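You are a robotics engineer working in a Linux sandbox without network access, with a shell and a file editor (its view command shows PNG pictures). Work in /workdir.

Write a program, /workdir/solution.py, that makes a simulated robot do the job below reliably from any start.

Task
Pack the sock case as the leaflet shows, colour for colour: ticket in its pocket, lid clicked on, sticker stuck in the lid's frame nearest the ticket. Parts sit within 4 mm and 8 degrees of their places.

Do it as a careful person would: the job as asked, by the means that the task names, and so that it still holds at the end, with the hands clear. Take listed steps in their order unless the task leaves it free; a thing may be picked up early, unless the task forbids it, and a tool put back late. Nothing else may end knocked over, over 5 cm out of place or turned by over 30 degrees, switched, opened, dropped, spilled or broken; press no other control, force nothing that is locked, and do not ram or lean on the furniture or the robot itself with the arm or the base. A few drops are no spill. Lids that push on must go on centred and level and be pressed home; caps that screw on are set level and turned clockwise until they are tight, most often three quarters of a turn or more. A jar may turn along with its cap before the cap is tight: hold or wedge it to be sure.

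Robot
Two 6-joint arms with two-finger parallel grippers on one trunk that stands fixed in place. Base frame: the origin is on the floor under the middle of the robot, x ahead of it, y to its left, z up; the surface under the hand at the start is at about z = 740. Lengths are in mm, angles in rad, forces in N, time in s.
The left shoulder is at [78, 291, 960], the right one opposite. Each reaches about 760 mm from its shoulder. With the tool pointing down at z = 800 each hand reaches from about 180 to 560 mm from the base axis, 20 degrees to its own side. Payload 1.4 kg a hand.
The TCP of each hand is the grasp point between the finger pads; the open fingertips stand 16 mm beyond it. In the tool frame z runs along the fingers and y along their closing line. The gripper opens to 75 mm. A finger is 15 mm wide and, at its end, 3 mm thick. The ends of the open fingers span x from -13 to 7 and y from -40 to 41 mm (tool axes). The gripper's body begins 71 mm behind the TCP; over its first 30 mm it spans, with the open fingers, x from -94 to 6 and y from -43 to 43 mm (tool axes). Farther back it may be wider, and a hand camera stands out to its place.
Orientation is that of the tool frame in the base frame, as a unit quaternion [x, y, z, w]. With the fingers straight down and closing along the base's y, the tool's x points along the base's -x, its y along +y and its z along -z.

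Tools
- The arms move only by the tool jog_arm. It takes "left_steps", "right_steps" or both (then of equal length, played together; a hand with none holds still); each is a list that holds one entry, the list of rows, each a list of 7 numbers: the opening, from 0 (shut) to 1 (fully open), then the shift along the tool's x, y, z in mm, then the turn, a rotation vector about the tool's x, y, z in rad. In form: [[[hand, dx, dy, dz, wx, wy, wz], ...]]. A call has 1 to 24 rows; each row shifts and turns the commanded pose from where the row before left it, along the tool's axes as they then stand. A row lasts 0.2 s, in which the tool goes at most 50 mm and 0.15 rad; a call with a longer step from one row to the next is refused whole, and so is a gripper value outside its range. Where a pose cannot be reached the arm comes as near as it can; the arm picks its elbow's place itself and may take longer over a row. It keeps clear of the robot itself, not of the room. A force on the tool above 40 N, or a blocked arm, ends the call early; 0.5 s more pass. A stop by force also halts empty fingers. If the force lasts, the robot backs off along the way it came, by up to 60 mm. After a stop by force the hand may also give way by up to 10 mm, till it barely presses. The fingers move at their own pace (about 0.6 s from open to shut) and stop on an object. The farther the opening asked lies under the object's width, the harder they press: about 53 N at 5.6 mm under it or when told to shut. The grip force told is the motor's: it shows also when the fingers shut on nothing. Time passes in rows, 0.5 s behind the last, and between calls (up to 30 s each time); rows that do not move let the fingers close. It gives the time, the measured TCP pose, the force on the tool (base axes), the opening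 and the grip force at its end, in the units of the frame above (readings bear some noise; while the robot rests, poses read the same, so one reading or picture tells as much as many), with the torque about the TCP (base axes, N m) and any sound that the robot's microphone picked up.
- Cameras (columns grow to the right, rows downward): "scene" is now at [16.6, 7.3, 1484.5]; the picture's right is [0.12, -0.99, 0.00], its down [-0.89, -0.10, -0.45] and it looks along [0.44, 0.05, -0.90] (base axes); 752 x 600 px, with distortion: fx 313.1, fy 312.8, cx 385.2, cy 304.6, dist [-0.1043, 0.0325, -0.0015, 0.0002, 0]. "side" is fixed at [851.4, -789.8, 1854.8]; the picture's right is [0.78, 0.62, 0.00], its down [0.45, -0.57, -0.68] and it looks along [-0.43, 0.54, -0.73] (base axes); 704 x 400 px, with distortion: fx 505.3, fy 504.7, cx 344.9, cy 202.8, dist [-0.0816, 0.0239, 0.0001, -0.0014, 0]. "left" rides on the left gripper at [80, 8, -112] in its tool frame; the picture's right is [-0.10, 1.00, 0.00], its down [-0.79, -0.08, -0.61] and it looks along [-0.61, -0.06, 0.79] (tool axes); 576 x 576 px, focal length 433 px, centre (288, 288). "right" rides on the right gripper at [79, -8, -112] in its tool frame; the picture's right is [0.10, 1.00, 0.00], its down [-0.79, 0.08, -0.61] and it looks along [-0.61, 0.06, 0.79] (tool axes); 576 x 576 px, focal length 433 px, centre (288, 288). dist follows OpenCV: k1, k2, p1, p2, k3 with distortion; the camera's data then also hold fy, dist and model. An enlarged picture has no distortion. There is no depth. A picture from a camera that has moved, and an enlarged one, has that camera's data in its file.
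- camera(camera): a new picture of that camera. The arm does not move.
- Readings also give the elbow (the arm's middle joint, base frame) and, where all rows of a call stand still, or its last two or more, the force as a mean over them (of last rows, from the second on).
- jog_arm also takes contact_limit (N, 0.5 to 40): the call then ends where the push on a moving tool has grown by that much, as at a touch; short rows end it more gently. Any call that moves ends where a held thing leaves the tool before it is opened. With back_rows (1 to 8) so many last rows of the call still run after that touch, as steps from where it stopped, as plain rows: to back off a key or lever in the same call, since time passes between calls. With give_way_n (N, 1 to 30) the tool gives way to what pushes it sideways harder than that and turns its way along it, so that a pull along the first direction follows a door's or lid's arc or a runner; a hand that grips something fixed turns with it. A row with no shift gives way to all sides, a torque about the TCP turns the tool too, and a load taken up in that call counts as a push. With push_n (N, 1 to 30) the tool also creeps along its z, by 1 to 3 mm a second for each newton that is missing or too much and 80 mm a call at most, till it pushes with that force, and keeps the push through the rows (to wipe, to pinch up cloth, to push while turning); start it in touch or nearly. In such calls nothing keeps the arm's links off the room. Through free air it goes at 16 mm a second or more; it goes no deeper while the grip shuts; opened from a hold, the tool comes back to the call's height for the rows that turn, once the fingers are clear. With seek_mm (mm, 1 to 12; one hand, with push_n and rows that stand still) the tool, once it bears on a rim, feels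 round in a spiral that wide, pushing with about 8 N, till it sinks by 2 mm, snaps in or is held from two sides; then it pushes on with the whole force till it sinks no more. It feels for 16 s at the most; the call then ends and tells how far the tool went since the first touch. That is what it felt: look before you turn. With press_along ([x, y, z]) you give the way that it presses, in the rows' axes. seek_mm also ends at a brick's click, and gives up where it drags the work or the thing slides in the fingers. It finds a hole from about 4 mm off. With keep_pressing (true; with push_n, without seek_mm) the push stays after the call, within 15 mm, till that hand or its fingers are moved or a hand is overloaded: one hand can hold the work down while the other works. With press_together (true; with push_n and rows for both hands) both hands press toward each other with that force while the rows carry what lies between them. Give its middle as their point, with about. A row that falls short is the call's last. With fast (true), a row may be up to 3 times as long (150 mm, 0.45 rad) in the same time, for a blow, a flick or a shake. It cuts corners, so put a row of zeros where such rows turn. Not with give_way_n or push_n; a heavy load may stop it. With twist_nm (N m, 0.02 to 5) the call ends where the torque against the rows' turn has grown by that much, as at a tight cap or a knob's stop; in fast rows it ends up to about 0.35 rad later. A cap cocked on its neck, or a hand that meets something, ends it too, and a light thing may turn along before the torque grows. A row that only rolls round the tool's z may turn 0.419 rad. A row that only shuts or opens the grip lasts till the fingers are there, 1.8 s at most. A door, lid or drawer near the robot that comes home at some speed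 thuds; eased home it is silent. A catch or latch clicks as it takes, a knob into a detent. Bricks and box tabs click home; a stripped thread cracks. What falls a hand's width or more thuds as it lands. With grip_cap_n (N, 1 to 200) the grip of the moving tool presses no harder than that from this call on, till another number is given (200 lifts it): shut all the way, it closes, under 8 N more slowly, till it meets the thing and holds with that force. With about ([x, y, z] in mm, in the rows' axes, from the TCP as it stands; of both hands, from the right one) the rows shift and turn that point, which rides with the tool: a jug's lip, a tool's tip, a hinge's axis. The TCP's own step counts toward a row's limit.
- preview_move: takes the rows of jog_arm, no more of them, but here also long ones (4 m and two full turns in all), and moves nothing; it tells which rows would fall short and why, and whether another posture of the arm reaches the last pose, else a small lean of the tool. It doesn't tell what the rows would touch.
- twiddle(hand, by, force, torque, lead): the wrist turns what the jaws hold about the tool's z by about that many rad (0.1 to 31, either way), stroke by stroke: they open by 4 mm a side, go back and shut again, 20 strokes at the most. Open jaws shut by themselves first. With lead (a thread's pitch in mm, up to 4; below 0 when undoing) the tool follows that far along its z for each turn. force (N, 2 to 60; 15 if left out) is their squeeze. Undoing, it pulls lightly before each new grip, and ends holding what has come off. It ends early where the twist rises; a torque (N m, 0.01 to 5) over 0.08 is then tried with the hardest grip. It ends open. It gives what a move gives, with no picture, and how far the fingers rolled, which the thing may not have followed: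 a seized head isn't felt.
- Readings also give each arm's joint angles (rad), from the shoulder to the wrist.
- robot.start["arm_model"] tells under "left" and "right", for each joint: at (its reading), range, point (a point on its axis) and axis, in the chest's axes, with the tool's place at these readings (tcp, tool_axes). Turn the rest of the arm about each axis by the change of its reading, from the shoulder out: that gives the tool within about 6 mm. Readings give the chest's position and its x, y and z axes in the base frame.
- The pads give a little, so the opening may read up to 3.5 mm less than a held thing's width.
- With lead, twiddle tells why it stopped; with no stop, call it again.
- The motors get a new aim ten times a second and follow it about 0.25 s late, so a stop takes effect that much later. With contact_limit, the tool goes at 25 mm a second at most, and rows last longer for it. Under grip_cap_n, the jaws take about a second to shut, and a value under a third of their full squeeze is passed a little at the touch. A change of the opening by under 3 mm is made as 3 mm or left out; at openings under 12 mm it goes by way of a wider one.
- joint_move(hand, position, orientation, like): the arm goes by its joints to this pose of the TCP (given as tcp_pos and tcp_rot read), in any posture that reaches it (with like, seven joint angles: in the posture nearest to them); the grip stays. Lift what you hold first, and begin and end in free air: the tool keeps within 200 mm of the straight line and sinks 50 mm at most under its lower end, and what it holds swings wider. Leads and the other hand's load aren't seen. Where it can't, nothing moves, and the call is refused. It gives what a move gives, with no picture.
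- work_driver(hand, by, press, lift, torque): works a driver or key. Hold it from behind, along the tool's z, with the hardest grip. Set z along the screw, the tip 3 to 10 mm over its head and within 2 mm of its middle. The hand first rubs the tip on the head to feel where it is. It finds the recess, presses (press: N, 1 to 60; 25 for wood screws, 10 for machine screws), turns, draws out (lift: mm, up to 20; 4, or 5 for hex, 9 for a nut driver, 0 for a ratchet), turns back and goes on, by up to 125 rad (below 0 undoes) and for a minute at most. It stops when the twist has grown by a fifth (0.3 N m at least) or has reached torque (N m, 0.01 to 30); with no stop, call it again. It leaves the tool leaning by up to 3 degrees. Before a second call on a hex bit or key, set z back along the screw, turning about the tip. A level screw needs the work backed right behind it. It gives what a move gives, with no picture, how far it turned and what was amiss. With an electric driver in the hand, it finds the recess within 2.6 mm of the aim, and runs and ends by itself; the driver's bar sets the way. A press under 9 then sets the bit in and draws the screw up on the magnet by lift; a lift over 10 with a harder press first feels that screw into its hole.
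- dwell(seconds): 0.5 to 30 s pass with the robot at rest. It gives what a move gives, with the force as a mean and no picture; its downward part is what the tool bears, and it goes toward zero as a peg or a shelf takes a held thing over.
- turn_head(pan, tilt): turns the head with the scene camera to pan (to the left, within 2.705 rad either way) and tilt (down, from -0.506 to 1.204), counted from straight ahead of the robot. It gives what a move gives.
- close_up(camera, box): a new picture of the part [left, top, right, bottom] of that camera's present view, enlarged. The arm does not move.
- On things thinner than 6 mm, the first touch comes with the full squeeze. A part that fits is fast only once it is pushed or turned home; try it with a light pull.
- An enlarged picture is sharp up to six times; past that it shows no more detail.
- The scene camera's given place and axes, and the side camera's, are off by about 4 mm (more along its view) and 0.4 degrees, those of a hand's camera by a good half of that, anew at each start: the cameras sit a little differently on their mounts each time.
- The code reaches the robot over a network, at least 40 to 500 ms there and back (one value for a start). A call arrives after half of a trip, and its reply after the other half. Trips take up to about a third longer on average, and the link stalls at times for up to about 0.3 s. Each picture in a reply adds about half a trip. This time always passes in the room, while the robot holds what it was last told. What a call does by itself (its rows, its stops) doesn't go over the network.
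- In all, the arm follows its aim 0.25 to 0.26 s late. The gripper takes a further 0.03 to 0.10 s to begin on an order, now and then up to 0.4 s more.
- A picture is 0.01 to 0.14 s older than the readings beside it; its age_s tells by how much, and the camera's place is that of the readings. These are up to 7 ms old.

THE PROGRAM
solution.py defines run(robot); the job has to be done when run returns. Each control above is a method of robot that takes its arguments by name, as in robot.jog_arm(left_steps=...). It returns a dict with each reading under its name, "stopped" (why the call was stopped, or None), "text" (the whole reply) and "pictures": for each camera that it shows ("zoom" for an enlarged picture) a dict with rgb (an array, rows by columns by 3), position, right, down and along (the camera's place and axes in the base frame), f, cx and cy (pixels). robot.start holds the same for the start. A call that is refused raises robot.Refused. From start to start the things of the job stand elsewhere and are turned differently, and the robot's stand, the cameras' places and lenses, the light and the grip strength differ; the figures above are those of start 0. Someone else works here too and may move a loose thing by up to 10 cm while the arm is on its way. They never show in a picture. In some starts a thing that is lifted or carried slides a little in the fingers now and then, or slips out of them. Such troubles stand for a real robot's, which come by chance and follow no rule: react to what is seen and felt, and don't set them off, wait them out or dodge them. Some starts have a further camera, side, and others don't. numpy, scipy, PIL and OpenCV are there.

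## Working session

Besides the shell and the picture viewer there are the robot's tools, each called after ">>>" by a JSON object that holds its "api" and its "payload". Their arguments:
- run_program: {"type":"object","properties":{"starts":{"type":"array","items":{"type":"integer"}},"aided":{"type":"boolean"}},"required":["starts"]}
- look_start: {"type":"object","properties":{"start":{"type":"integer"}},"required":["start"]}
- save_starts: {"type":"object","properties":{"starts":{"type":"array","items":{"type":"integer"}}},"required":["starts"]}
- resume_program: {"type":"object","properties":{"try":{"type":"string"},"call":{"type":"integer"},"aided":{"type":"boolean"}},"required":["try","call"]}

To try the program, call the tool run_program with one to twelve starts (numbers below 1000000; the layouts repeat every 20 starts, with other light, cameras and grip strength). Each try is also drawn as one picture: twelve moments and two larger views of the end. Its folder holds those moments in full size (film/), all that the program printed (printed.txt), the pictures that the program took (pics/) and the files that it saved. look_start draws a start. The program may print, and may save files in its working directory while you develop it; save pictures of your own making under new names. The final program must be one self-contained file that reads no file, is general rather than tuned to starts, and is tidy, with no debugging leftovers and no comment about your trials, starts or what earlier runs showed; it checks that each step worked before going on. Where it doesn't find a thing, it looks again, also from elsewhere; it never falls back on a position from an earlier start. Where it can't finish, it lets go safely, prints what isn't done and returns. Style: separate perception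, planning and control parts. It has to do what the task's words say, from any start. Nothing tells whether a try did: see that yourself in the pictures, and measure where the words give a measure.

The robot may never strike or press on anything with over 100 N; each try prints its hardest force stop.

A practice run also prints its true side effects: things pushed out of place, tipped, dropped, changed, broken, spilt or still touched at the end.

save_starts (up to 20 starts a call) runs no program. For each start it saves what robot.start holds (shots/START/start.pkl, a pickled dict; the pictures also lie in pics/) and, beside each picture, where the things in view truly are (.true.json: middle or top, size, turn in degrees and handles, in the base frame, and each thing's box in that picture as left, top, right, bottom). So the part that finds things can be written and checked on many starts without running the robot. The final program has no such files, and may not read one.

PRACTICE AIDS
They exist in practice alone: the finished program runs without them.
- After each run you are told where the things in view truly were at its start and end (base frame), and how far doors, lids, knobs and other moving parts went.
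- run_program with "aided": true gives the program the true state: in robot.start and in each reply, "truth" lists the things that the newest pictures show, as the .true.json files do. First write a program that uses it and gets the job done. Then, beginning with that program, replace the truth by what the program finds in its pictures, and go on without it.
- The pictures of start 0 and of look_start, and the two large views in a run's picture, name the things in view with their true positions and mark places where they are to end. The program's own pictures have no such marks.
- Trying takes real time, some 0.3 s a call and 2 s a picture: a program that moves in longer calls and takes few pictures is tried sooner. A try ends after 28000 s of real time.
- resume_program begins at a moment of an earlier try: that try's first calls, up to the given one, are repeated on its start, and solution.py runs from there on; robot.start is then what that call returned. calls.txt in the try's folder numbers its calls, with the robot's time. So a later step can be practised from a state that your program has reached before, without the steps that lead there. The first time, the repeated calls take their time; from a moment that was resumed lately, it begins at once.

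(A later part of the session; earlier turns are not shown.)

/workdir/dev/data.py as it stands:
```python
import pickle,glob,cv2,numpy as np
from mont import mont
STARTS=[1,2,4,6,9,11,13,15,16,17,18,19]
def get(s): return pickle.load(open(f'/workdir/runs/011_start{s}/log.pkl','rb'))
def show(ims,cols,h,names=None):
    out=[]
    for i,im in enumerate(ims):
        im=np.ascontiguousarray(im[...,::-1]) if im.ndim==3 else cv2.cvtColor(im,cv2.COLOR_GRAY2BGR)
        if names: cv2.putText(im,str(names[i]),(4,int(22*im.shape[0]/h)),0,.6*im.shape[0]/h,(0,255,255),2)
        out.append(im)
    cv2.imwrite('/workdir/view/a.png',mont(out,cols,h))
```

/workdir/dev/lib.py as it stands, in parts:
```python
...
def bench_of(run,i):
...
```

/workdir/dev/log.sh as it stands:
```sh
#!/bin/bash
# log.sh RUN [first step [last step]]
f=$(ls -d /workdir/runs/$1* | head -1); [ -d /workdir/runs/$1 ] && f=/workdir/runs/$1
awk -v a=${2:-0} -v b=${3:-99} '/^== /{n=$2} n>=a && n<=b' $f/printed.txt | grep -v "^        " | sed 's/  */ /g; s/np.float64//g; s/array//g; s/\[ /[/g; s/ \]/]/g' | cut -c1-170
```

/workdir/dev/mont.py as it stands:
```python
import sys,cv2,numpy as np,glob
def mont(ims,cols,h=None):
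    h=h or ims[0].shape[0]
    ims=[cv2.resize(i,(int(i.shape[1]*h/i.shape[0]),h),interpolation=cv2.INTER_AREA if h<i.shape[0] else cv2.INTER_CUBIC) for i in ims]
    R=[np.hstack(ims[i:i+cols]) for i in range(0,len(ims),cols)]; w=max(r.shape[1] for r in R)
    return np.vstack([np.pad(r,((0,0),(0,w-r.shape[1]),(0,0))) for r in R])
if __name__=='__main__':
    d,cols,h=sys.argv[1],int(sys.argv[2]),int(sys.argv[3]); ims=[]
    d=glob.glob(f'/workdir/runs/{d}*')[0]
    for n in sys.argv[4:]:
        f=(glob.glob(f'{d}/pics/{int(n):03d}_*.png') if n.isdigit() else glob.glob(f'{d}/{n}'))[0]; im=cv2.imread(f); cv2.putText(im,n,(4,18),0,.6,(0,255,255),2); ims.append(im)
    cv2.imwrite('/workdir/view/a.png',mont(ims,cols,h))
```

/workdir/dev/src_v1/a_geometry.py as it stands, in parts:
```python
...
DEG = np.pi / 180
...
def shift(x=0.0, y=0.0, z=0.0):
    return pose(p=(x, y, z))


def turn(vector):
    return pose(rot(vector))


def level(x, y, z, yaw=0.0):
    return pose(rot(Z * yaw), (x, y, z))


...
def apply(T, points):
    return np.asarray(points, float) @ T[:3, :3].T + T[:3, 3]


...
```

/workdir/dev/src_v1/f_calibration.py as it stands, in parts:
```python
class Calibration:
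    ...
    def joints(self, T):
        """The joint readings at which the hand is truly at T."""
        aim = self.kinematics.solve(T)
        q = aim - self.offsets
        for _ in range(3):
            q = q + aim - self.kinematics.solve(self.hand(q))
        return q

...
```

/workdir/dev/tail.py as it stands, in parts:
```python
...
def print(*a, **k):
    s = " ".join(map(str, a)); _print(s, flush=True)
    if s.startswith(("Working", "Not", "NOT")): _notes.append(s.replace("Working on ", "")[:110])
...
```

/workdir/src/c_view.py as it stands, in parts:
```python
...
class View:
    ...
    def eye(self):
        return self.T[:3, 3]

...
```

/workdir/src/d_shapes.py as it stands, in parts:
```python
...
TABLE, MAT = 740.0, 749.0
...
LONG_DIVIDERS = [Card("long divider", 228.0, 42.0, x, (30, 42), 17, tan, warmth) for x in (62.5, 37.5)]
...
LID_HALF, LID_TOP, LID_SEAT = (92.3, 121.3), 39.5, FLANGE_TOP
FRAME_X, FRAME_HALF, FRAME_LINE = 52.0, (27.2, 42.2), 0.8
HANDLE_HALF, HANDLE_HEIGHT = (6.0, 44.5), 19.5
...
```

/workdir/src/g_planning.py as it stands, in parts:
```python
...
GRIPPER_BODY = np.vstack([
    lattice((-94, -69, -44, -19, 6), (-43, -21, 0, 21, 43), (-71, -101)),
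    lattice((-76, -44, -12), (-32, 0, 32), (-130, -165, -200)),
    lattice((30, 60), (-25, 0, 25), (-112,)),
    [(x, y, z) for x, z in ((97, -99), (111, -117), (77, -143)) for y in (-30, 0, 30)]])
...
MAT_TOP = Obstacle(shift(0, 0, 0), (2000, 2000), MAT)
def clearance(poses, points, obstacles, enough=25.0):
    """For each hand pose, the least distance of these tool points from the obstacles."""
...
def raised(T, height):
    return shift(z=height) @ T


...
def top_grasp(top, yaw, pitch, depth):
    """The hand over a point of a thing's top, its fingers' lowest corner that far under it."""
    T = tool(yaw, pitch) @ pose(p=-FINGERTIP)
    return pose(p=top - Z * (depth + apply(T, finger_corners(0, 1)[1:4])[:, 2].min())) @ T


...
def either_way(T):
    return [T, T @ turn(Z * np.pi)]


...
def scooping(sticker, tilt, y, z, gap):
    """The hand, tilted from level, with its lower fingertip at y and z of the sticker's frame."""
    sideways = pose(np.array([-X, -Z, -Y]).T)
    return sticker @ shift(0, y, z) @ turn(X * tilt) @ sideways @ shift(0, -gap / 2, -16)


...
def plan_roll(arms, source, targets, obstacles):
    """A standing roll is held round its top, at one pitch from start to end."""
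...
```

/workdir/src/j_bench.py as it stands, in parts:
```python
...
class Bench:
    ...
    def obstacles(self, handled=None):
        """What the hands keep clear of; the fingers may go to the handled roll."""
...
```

```bash
cd /workdir; cat dev/lib.py | head -70; sed -n 1,58p src/d_shapes.py | grep -n "^[A-Z_, ]* = " ; cat src/a_geometry.py | sed -n 1,93p | grep -A3 "^def \|^[A-Z]" | grep -v "^--\|^$" | head -90
```

```text
import glob,pickle,time,sys
exec(''.join(open(f).read() for f in sorted(glob.glob('/workdir/src/*.py'))))
from data import *
np.set_printoptions(suppress=True,precision=2,linewidth=170)
def overlay(view,shape,T,k=1,im=None):
    im=cv2.resize(view.rgb,None,fx=k,fy=k,interpolation=cv2.INTER_CUBIC) if im is None else im
    P,uv,n=project_edges(view,shape.seen_from(view,T),T); ok=view.shows(uv)
    off=edge_offsets(view.feature(shape.feature),uv,n,3,shape.contrast)
    for u,o,s in zip(uv,off,ok):
        if np.abs(u).max()<3000: cv2.circle(im,(int((u[0]*k-.5)*16),int((u[1]*k-.5)*16)),20,(0,0,255) if not s else (0,255,0) if abs(o)<1 else (255,0,0),-1,cv2.LINE_AA,4)
    return im
def xyt(T): return np.r_[T[:3,3],np.degrees(rotvec(T[:3,:3]))]
CAL=pickle.load(open('/workdir/dev/cal.pkl','rb'))
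def sview(k,name,sc=None):
    v=View((sc or get(k)[2])[name]); v.T=CAL[k]['C']@v.T; return v
def planim(v,T,x0,x1,y0,y1,z,res=.25,gamma=.7,grid=10):
    xs=np.arange(x1,x0,-res)-res/2; ys=np.arange(y1,y0,-res)-res/2
    P=np.stack([*np.meshgrid(xs,ys,indexing='ij'),np.full((len(xs),len(ys)),z)],-1)
    im=(255*(v.sample(v.rgb,apply(T,P))/255.)**gamma).astype(np.uint8)
    for x in np.arange(np.ceil(x0/grid)*grid,x1,grid):
        r=int((x1-x)/res); cv2.line(im,(0,r),(8,r),(0,255,255)); cv2.putText(im,'%d'%x,(9,r+4),0,.35,(0,255,255))
        for y in np.arange(np.ceil(y0/grid)*grid,y1,grid): cv2.circle(im,(int((y1-y)/res),r),1,(0,255,255),-1)
    for y in np.arange(np.ceil(y0/grid/2)*grid*2,y1,grid*2): cv2.putText(im,'%d'%y,(int((y1-y)/res)-10,10),0,.35,(0,255,255))
    return im
LAYOUT={0:(0,0),3:(0,0),5:(0,0),7:(0,0),16:(0,0),19:(0,0),4:(0,50),10:(0,50),6:(0,-50),2:(0,-100),8:(0,-100),9:(0,-100),1:(100,100),13:(100,100),18:(100,100),11:(-50,100),12:(-50,100),14:(-50,100),15:(-50,-100),17:(-50,50)}
class FakeRobot:
    def __init__(s,start): s.start=start
def arms_of(k):
    r=FakeRobot(get(k)[0]); out=[]
    for side in ('left','right'):
        a=Arm(r,side); c=CAL[k][side]; a.calibration.x,a.calibration.root=c[0],c[1]; out.append(a)
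    return out
def load(pattern):
    f=sorted(glob.glob('/workdir/runs/'+pattern+'*.pkl'))[0]; d,Ts=pickle.load(open(f,'rb'))
    v=View.__new__(View); v.__dict__=d; return v,Ts[0]
def bench_of(run,i):
    folder='/workdir/runs/'+run
    b=Bench(FakeRobot(pickle.load(open(folder+'/start.pkl','rb'))))
    arms,state,b.scene.correction,slots,_=pickle.load(open(folder+'/state%02d.pkl'%i,'rb'))
    for arm,(a,c,t) in zip(b.arms,arms):
        arm.__dict__.update(a); arm.calibration.__dict__.update(c); arm.trail.__dict__.update(t)
    b.__dict__.update(state); b.racked=[c for c in b.racked if c.slot in slots]
    return b
6:TABLE, MAT = 740.0, 749.0
7:CASE_INNER, CASE_OUTER, CASE_FLANGE = (86.05, 114.9), (88.8, 117.85), (95.15, 124.15)
8:CASE_FOOT, CASE_FLOOR, CASE_RIM, FLANGE_TOP, FLANGE_FOOT = 3.5, 4.0, 51.0, 40.2, 38.8
9:POCKET_FRONT, POCKET_HALF, POCKET_TOP = -110.95, 31.15, 29.0
10:SLOT_X, SLOT_HALF = (-107.7, -103.9), 27.3
11:POCKET = shift(np.mean(SLOT_X), 0, CASE_FLOOR)
46:CASE = Shape(case_edges, whiteness, 0.04)
50:    R = T[:3, :3].T
Lengths are in mm and poses are 4 x 4 matrices in the base frame. The file has four parts:
geometry, perception, planning and control; the steps of the job come last.
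"""
import itertools
X, Y, Z = np.eye(3)
DEG = np.pi / 180
def rot(vector):
    return Rotation.from_rotvec(np.asarray(vector, float)).as_matrix()
def rotvec(R):
    return Rotation.from_matrix(R).as_rotvec()
def skew(v):
    return np.array([[0, -v[2], v[1]], [v[2], 0, -v[0]], [-v[1], v[0], 0]])
def pose(R=None, p=None):
    T = np.eye(4)
    if R is not None:
        T[:3, :3] = R
def shift(x=0.0, y=0.0, z=0.0):
    return pose(p=(x, y, z))
def turn(vector):
    return pose(rot(vector))
def level(x, y, z, yaw=0.0):
    return pose(rot(Z * yaw), (x, y, z))
def inverse(T):
    return pose(T[:3, :3].T, -T[:3, :3].T @ T[:3, 3])
def apply(T, points):
    return np.asarray(points, float) @ T[:3, :3].T + T[:3, 3]
def heading(T):
    return np.arctan2(T[1, 0], T[0, 0])
def difference(A, B):
    """The twist (shift, turn about A's origin, in base axes) that takes pose A to pose B."""
    return np.r_[B[:3, 3] - A[:3, 3], rotvec(B[:3, :3] @ A[:3, :3].T)]
def displaced(T, twist):
    return pose(rot(twist[3:]) @ T[:3, :3], T[:3, 3] + twist[:3])
def carry(offset):
    """Matrix that restates a twist about a point as a twist about that point plus offset."""
    M = np.eye(6)
    M[:3, 3:] = -skew(offset)
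def orthonormal(R):
    u, _, v = np.linalg.svd(R)
    return u @ v
def tool(yaw=0.0, pitch=0.0, roll=0.0):
    """Fingers down, pointing away from the camera's side by pitch; yaw 0 has the camera at -x."""
    return turn(Z * yaw) @ pose(np.diag([-1.0, 1.0, -1.0])) @ turn(-Y * pitch) @ turn(X * roll)
```

```bash
cd /workdir/dev; cat > t20.py <<'EOF'
from lib import *
b=bench_of('028_start1',20)
def spare(arm,T):
    q=arm.calibration.joints(np.asarray(T)); return 516.4*(np.cos(0.105)-np.cos((q[...,2]-arm.kinematics.BEND)/2))
def other(arm,T):
    q=arm.calibration.joints(np.asarray(T)); l=arm.kinematics.limits; r=np.minimum(q-l[:,0],l[:,1]-q); r[...,2]=9; return r.min(-1)
L,R=b.arms
def best(arm,src,tg,grasps,gap,lifts,obst):
    out=[]
    for name,g in grasps:
      for t in tg:
        P=np.array([raised(src@g,0),raised(src@g,lifts[0]),t@g,raised(t@g,lifts[1])])
        cl=min(clearance(P,GRIPPER_BODY,obst+[MAT_TOP]).min(), 99)
        if other(arm,P).min()>0.12 and cl>8: out.append((round(spare(arm,P).min()),name,round(cl),round(other(arm,P).min(),2)))
    return max(out) if out else None
for dx,dy,yaw in [(0,0,0),(-33,-29,0),(-33,-29,-8),(-30,-32,-15),(-33,-29,-22),(-15,-42,-15)]:
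    b.case=level(557+dx,90+dy,MAT,yaw*DEG); ob=b.obstacles()
    gl=[((e,a,p),top_grasp(np.array((0,a,LID_TOP+HANDLE_HEIGHT),float),-e*np.pi/2,p*DEG,15)) for e in (1,-1) for a in (0,-15,15,-28,28) for p in range(-25,66,5)]
    r=[best(R,b.lid,either_way(b.case@shift(z=LID_SEAT)),[g for g in gl if abs(g[0][1])<=am and g[0][2]<=pm],34,(85,45),ob) for am,pm in ((15,50),(28,65))]
    card=LONG_DIVIDERS[0]
    gd=[((e,i,p),top_grasp(np.array((0,e*(114-i),42),float),-e*np.pi/2,p*DEG,17)) for e in (1,-1) for i in card.insets for p in range(-25,51,5)]
    d=best(R,b.rack@card.in_rack,either_way(b.case@level(29,0,4)),gd,16,(50,60),ob)
    fr=b.case@shift(-FRAME_X,0,LID_SEAT+LID_TOP); st=[]
    for tilt in (30,45,60):
        H=fr@shift(0,-35,25)@turn(X*tilt*DEG)@shift(y=35)@scooping(np.eye(4),0,20,0,0); st.append((round(float(spare(L,H))),round(float(other(L,H)),2)))
    m=plan_roll(b.arms,np.array([500,350,782.]),[apply(b.case,(58,-87,37))],ob)
    print((dx,dy,yaw),'lid',r,'div',d,'sticker',st,'roll',m.arm.side,round(m.merit,2),round(float(spare(m.arm,raised(m.place,75)))))
EOF
python3 t20.py 2>&1 | sed 's/np.float64//g'
```

```text
(0, 0, 0) lid [None, (-3, (-1, 28, 50), 9, (0.14))] div (-3, (-1, 42, 40), 19, (0.28)) sticker [(52, 0.5), (38, 0.52), (18, 0.32)] roll left 1.0 23
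(-33, -29, 0) lid [None, (11, (-1, 28, 50), 9, (0.14))] div (4, (-1, 30, 35), 16, (0.3)) sticker [(89, 0.52), (69, 0.7), (41, 0.48)] roll left 0.97 17
(-33, -29, -8) lid [None, (11, (-1, 28, 50), 9, (0.14))] div (37, (-1, 42, 40), 8, (0.28)) sticker [(48, 0.5), (41, 0.46), (26, 0.33)] roll left 1.0 21
(-30, -32, -15) lid [None, (11, (-1, 28, 50), 9, (0.14))] div (64, (-1, 30, 40), 17, (0.24)) sticker [(13, 0.13), (16, 0.21), (4, 0.1)] roll left 1.0 23
(-33, -29, -22) lid [None, (11, (-1, 28, 50), 9, (0.14))] div (87, (-1, 30, 40), 12, (0.24)) sticker [(-3, -0.3), (-3, -0.19), (-3, -0.14)] roll left 1.0 35
(-15, -42, -15) lid [None, (11, (-1, 28, 50), 9, (0.14))] div (53, (-1, 30, 40), 17, (0.24)) sticker [(-3, -0.1), (-3, -0.06), (-3, -0.06)] roll left 1.0 28
```

```bash
cd /workdir/dev; sed -i 's/34,(85,45),ob) for am,pm in ((15,50),(28,65))/34,(30,45),ob) for am,pm in ((0,50),(15,50),(28,65))/; s/for dx,dy,yaw in .*/for dx,dy,yaw in [(-33,-29,0),(-33,-29,-5),(-33,-29,-8),(-25,-35,-8),(-33,-29,-11)]:/' t20.py; python3 t20.py 2>&1 | sed 's/np.float64//g'; ./log.sh 028_start1 0 0 | grep -v "cal \|settle" | cut -c1-100 | tail -12
```

```text
(-33, -29, 0) lid [(18, (-1, 0, 50), 25, (0.25)), (19, (-1, 15, 50), 15, (0.3)), (20, (-1, 15, 55), 12, (0.27))] div (4, (-1, 30, 35), 16, (0.3)) sticker [(89, 0.52), (69, 0.7), (41, 0.48)] roll left 0.97 17
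(-33, -29, -5) lid [(20, (-1, 0, 45), 25, (0.28)), (22, (-1, 15, 50), 15, (0.3)), (24, (-1, 28, 50), 9, (0.35))] div (20, (-1, 30, 35), 13, (0.3)) sticker [(64, 0.5), (52, 0.55), (32, 0.39)] roll left 1.0 19
(-33, -29, -8) lid [(20, (-1, 0, 45), 25, (0.28)), (22, (-1, 15, 50), 15, (0.3)), (24, (-1, 28, 50), 9, (0.35))] div (37, (-1, 42, 40), 8, (0.28)) sticker [(48, 0.5), (41, 0.46), (26, 0.33)] roll left 1.0 21
(-25, -35, -8) lid [(20, (-1, 0, 45), 25, (0.28)), (22, (-1, 15, 50), 15, (0.3)), (24, (-1, 28, 50), 9, (0.35))] div (24, (-1, 30, 35), 12, (0.3)) sticker [(41, 0.5), (33, 0.43), (18, 0.29)] roll left 1.0 33
(-33, -29, -11) lid [(20, (-1, 0, 45), 25, (0.28)), (22, (-1, 15, 50), 15, (0.3)), (24, (-1, 28, 50), 9, (0.35))] div (52, (-1, 30, 40), 18, (0.24)) sticker [(33, 0.35), (31, 0.36), (20, 0.27)] roll left 1.0 24
 offsets [0.25 -0.1 0.61 2.39 -0.32 -1.09]
 fingers [1.2 -4.3 -0.8] 0.96
 offsets [0.41 -0.39 0.57 0.5 1.64 -1.12]
 plan case left 1.0 pitch 10
 sight case 0.98 79 [-2.3 -0.6 -1.6 0.3 0.2 -0.]
 gap 2.5 [1.3 -0.3 0. 0. 0.4 0.1]
 drag 19.6 [8.5 1.4 0.5]
 drag 8.3 [8.9 0.9 0.6]
 drag 4.5 [6.7 1. 1.]
 drag 5.3 [11.1 -0.2 1.]
 slid [1.6 -4.8 -1.3 0.6 0.1 -0.2]
 find case [526.6 52. 749. 0. 0. 0.7] 0.9
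```

```bash
cd /workdir; ls runs/028_start2/*.png | tail -12 | xargs -n1 basename | tr '\n' ' '; ls runs/028_start2/pics | grep png | tail -14 | tr '\n' ' '; dev/log.sh 028_start1 0 0 | grep "find case"; python3 dev/mont.py 028_start2 3 400 'd*stheld.png' 'd*stuck.png' $(ls runs/028_start2/pics | grep left.png | tail -5 | head -4 | cut -c1-3)
```

```text
d018_case.png d019_lid.png 082_zoom.png 091_right.png 098_zoom.png 099_zoom.png 100_zoom.png 105_left.png 116_left.png 121_zoom.png 122_left.png 124_left.png 126_left.png 134_zoom.png 139_left.png 163_zoom.png  find case [562.8 88.8 737.7 -0.2 0.1 -0.1] 0.95
 find case [526.6 52. 749. 0. 0. 0.7] 0.9xargs: unmatched single quote; by default quotes are special to xargs unless you use the -0 option
```

View /workdir/view/a.png

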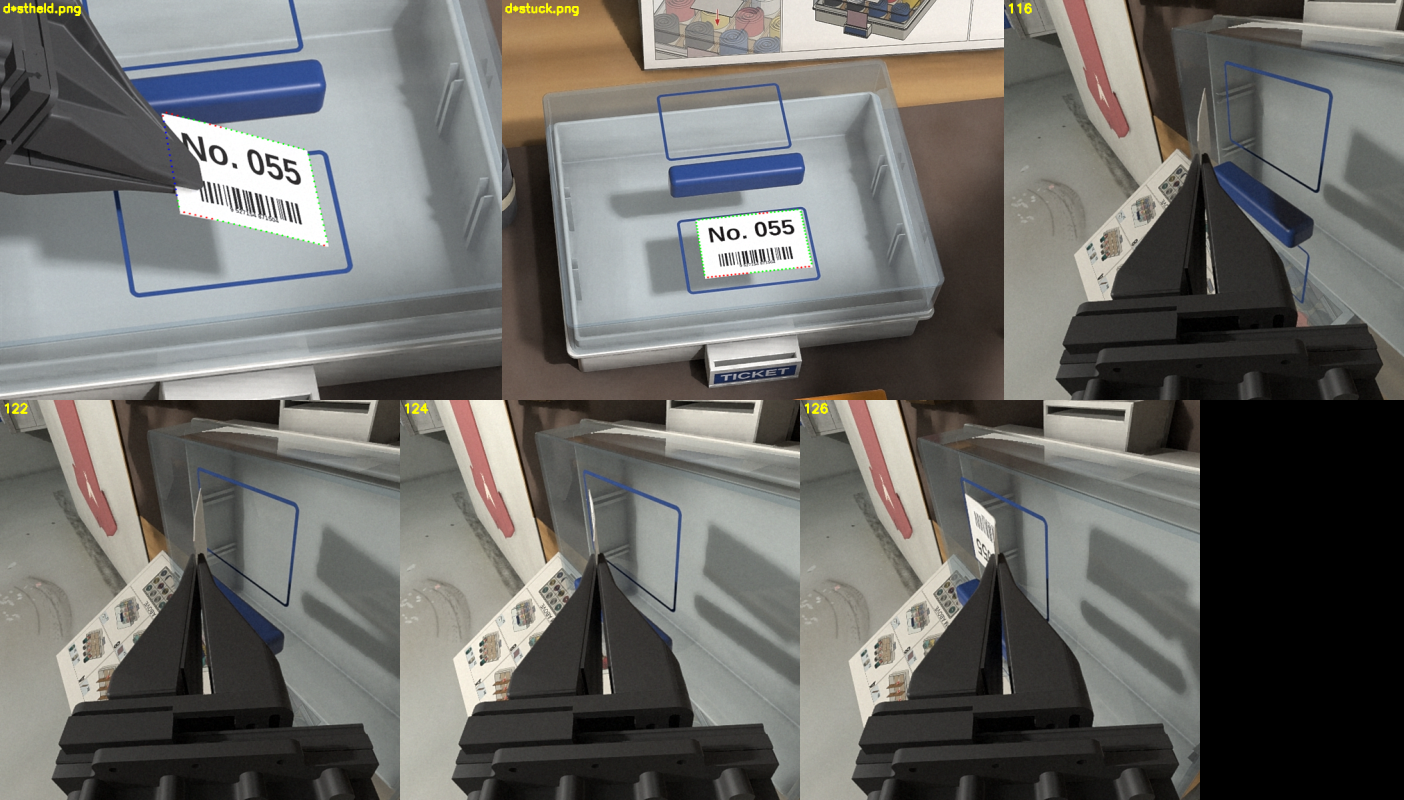

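```bash
cd /workdir/dev; for s in 2 4 15; do ./log.sh 028_start$s 20 20 | grep "^ press" | tail -2; done; ./log.sh 028_start11 0 0 | grep -v "cal \|find\|rolls" | tail -28 | cut -c1-110;  ./log.sh 028_start15 0 0 | grep "drag\|slid\|find lid\|find rack"; cat ../src/c_view.py | sed -n 95,250p
```

```text
 press 12.0 [-0.4 -0.3 13.7] [-0.4 0.8 2.1 -0.2 0.2 -0.1]
 press 15.0 [2.8 1.7 20.9] [-0.4 0.6 3.3 -0.1 0.2 -0.1]
 press 15.0 [0. 1.3 17.5] [3.2 3.4 3.7 -0.6 0.7 0.2]
 press 18.0 [-0.7 -0.1 21.7] [5.1 4.5 5.7 -0.9 0.9 0.4]
 press 15.0 [-1.4 -0.3 17.8] [0.1 1.5 2.8 -0.2 0.2 -0.1]
 press 18.0 [2. 1.6 23.7] [0.3 1.7 4. -0.4 0.3 -0.1]
 fingers [0.4 2.9 -3.5] 0.88
 offsets [0.64 0.17 0.17 1.49 -0.71 0.31]
 fingers [-1.5 -1.7 -1.1] 0.89
 offsets [-0.87 0.16 0.31 1.17 -0.09 -2.34]
 plan lid left 0.93 pitch 45
 sight lid 0.76 146 [5.6 -2.7 5.2 -0.6 -0.5 0.2]
 settle 0 [0.7 -0.4 0. -0.2 -0.1 0.2]
 settle 7 [0.8 -0.7 2.9 -0.5 -0.1 -0.6]
 gap 15.4 [2.5 -1. 1.4 -0.4 0.6 -0.4]
 drag 6.5 [-8.8 8.4 0.5]
 drag 4.3 [-9.5 10.3 -0.5]
 drag 4.1 [-7.8 8. -0.4]
 drag 3.2 [5.7 -7.4 1.4]
 slid [4. 0.3 1.8 0. -0. -0.1]
 plan rack left 1.0 pitch 25
 sight rack 0.51 133 [4.6 -7.2 6.2 -0.9 0.1 0.]
 settle 3 [-0.6 -0.2 1.9 0.1 -0.5 -0.4]
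Working on the things found and within reach: the fingers don't get round the rack
 plan rack right 1.0 pitch 5
 sight rack 0.58 153 [-5.1 2.8 -0.6 -0.3 1.4 0.1]
 settle 0 [-0.8 1.6 0.1 0.5 0.2 0.3]
 settle 0 [-0.5 -0.2 -0. 0.5 -0. -0.3]
 gap 1.3 [0. 0.5 0.6 -0.2 0.4 -0.3]
 drag 17.7 [-7.2 0.1 2.9]
 drag 3.5 [-4.8 -0.8 1.1]
 drag 3.2 [-2.6 -2.9 3.8]
 drag 1.8 [-2. -1.9 2.]
 slid [1. -1.4 -0.1 -0. 0.2 -0.]
 find rack [236.5 -405.5 749. 0. 0. 0.] 0.8
 find lid [416.6 -416.4 749. 0. 0. -0.] 0.98
 drag 4.2 [-6.7 2. 0.9]
 drag 2.5 [-4.5 0. 0.8]
 slid [-0.9 -2.3 -0.6 0.7 -0.2 -0.1]
 find lid [430.6 -415.9 749. 0. 0. 0.1] 0.96
 drag 22.7 [-10. -1.2 5.]
 drag 6.4 [-7.4 0.7 5.5]
 drag 5.8 [-7.7 0. 6.1]
 drag 5.6 [-2.9 -1.3 7.]
 slid [0.9 -4.4 -0.1 1.6 -0.1 -0.2]
 find rack [258.4 -404.6 749. 0. 0. 0.1] 0.78
    normal = np.c_[-tangent[:, 1], tangent[:, 0]]
    normal /= np.linalg.norm(normal, axis=1, keepdims=True) + 1e-9
    return points, uv, normal * np.where((normal * falling).sum(1) < 0, -1, 1)[:, None]


def edge_offsets(image, uv, normal, reach, contrast):
    """How far along each normal the nearest clear fall of the image lies (NaN for none)."""
    steps = np.arange(-reach - 2, reach + 2.5)
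    across = uv[:, None] + steps[None, :, None] * normal[:, None]
    tangent = normal[:, None, ::-1] * [-1, 1]
    profile = sum(read_pixels(image, across + k * tangent) for k in (-2, 0, 2)) / 3
    fall = profile[:, :-2] - profile[:, 2:]
    middle, steps = fall[:, 1:-1], steps[2:-2]
    peak = (middle >= fall[:, :-2]) & (middle > fall[:, 2:]) & (middle > contrast)
    score = np.where(peak, np.sqrt(np.abs(middle)) * (1 - 0.6 * (steps / reach) ** 2), 0)
    best, row = score.argmax(1), np.arange(len(uv))
    a, b, c = fall[row, best], fall[row, best + 1], fall[row, best + 2]
    offset = steps[best] + 0.5 * (a - c) / np.minimum(a - 2 * b + c, -1e-6)
    return np.where(score.max(1) > 0, offset, np.nan)


class Shape:
    """A thing's visible edges as a function of the eye's place in the thing's frame."""

    def __init__(self, edges, feature, contrast=0.05):
        self.edges, self.feature, self.contrast = edges, feature, contrast

    def seen_from(self, view, T):
        return self.edges(apply(inverse(T), view.eye))


class Fit:
    """A fitted pose and its twist covariance, with how many of the edges in view agree."""

    def __init__(self, T, cov, count, total, surprise):
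        self.T, self.cov, self.count = T, cov, count
        self.share = count / max(total, 1)
        self.score = count - (total - count) / 2 - surprise


def refine(views, shape, T0, root, x=None, reaches=(8, 5, 3, 2, 2), noise=1.0):
    """Fits the pose displaced(T0, root @ x), x standard normal, to the edges in the views."""
    x = np.zeros(root.shape[1]) if x is None else x.copy()
    for reach in reaches:
        T = displaced(T0, root @ x)
        rows, offsets = [], []
        for view in views:
            points, uv, normal = project_edges(view, shape.seen_from(view, T), T)
            shown = view.shows(uv)
            if not shown.any():
                continue
            points, uv, normal = points[shown], uv[shown], normal[shown]
            slope = np.stack([((view.project(points + 0.1 * axis) - uv) * normal).sum(1) * 10
                              for axis in np.eye(3)], 1)
            rows.append(np.hstack([slope, np.cross(points - T[:3, 3], slope)]) @ root)
            offsets.append(edge_offsets(view.feature(shape.feature), uv, normal, reach,
                                        shape.contrast))
        if not rows:
            return Fit(T, root @ root.T, 0, 0, np.inf)
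        offsets = np.concatenate(offsets)
        found = np.isfinite(offsets)
        J, r = np.vstack(rows)[found], offsets[found]
        step = np.zeros_like(x)
        for scale in np.geomspace(reach, max(0.5, reach / 6), 6):
            weight = 1 / (1 + ((r - J @ step) / scale) ** 2) ** 2 / noise ** 2
            information = J.T @ (J * weight[:, None]) + np.eye(len(x))
            step = np.linalg.solve(information, J.T @ (weight * r) - x)
        x += step
    count = int((np.abs(r - J @ step) < 1).sum())
    cov = root @ np.linalg.solve(information, root.T)
    return Fit(displaced(T0, root @ x), cov, count, len(offsets), x @ x)


def edge_distances(view, shape, bins=12):
    """For each direction of fall, every pixel's distance from an edge that falls that way."""
    key = (shape.feature, shape.contrast)
    if key not in view._maps:
        image = view.feature(shape.feature)
        dx, dy = (cv2.Sobel(image, cv2.CV_32F, *order) / 4 for order in ((1, 0), (0, 1)))
        gain = 200 / shape.contrast
        ridge = cv2.Canny(*(np.clip(d * gain, -3e4, 3e4).astype(np.int16) for d in (dx, dy)),
                          300, 500, L2gradient=True) > 0
        way = np.arctan2(-dy, -dx)
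        view._maps[key] = np.stack([cv2.distanceTransform(
            (~(ridge & (np.cos(way - 2 * np.pi * k / bins) > np.cos(1.5 * np.pi / bins)))
             ).astype(np.uint8), cv2.DIST_L2, 3) for k in range(bins)])
    return view._maps[key]


def search(view, shape, T0, root, draws=6000, keep=4, first=14.0):
    """Annealed random search for the x (as in refine) whose edges lie nearest the picture's."""
    rng = np.random.default_rng(0)
    distances = edge_distances(view, shape)
    edges = shape.seen_from(view, T0)
    edges = edges[np.linspace(0, len(edges) - 1, min(len(edges), 110)).astype(int)]
    points, uv, normal = project_edges(view, edges, T0)
    ways = edges[:, 3:6] @ T0[:3, :3].T
    tangent = view.project(points + ways) - uv
    ways *= np.sign(tangent[:, 0] * normal[:, 1] - tangent[:, 1] * normal[:, 0])[:, None]

    def cost(xs, limit):
        twists = xs @ root.T
        turns = Rotation.from_rotvec(twists[:, 3:]).as_matrix().transpose(0, 2, 1)
        moved = (points - T0[:3, 3]) @ turns + (T0[:3, 3] + twists[:, None, :3])
        at = view.project(moved)
        way = view.project(moved + ways @ turns) - at
        angle = np.arctan2(way[..., 0], -way[..., 1]) / (2 * np.pi) * len(distances)
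        pixel = np.clip(at, 0, view.size - 1).astype(int)
        gap = distances[np.round(angle).astype(int) % len(distances), pixel[..., 1], pixel[..., 0]]
        miss = np.where(view.shows(at), np.minimum(gap / limit, 1), 0.6)
        return miss.mean(1) + 0.002 * (xs * xs).sum(1)

    xs = rng.normal(size=(draws, root.shape[1]))
    slope = np.stack([(view.project(apply(displaced(T0, 0.01 * column), edges[:, :3])) - uv)
                      .ravel() * 100 for column in root.T], 1) / np.sqrt(len(edges))
    stiffness = slope.T @ slope
    for limit in np.geomspace(first, 3, 6):
        order = np.argsort(cost(xs, limit))
        seeds = distinct(xs[order[:600]], stiffness, limit / 2, 40)
        cov = np.linalg.inv(stiffness / (limit / 3) ** 2 + 4 * np.eye(len(stiffness)))
        noise = rng.normal(size=(len(seeds), 50, len(cov))) @ np.linalg.cholesky(cov).T
        noise[:, 0] = 0
        xs = (seeds[:, None] + noise).reshape(-1, len(cov))
    return distinct(xs[np.argsort(cost(xs, 3))[:600]], stiffness, 4, keep)


def distinct(xs, metric, apart, count):
    """The first few of xs that lie more than apart from each other."""
    chosen = []
    while len(xs) and len(chosen) < count:
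        chosen.append(xs[0])
        gap = xs - xs[0]
        xs = xs[((gap @ metric) * gap).sum(1) > apart ** 2]
    return np.array(chosen)


def locate(view, shape, T0, root, **options):
    """Searches for a shape round a pose and returns the best refined fit."""
    fits = [refine([view], shape, T0, root, x, reaches=(6, 4, 3, 2, 2))
            for x in search(view, shape, T0, root, **options)]
    return max(fits, key=lambda fit: fit.score)


def spread(x=0.0, y=0.0, z=0.0, roll=0.0, pitch=0.0, yaw=0.0, axes=None):
    """Square root of a twist covariance, from deviations in mm and degrees along some axes."""
    sigma = np.array([x, y, z, roll * DEG, pitch * DEG, yaw * DEG])
    root = np.diag(sigma)[:, sigma > 0]
    return root if axes is None else np.kron(np.eye(2), axes[:3, :3]) @ root


def combined(*roots):
    """Square root of the sum of some covariances."""
    u, sigma, _ = np.linalg.svd(np.hstack(roots), full_matrices=False)
    return u * sigma
```

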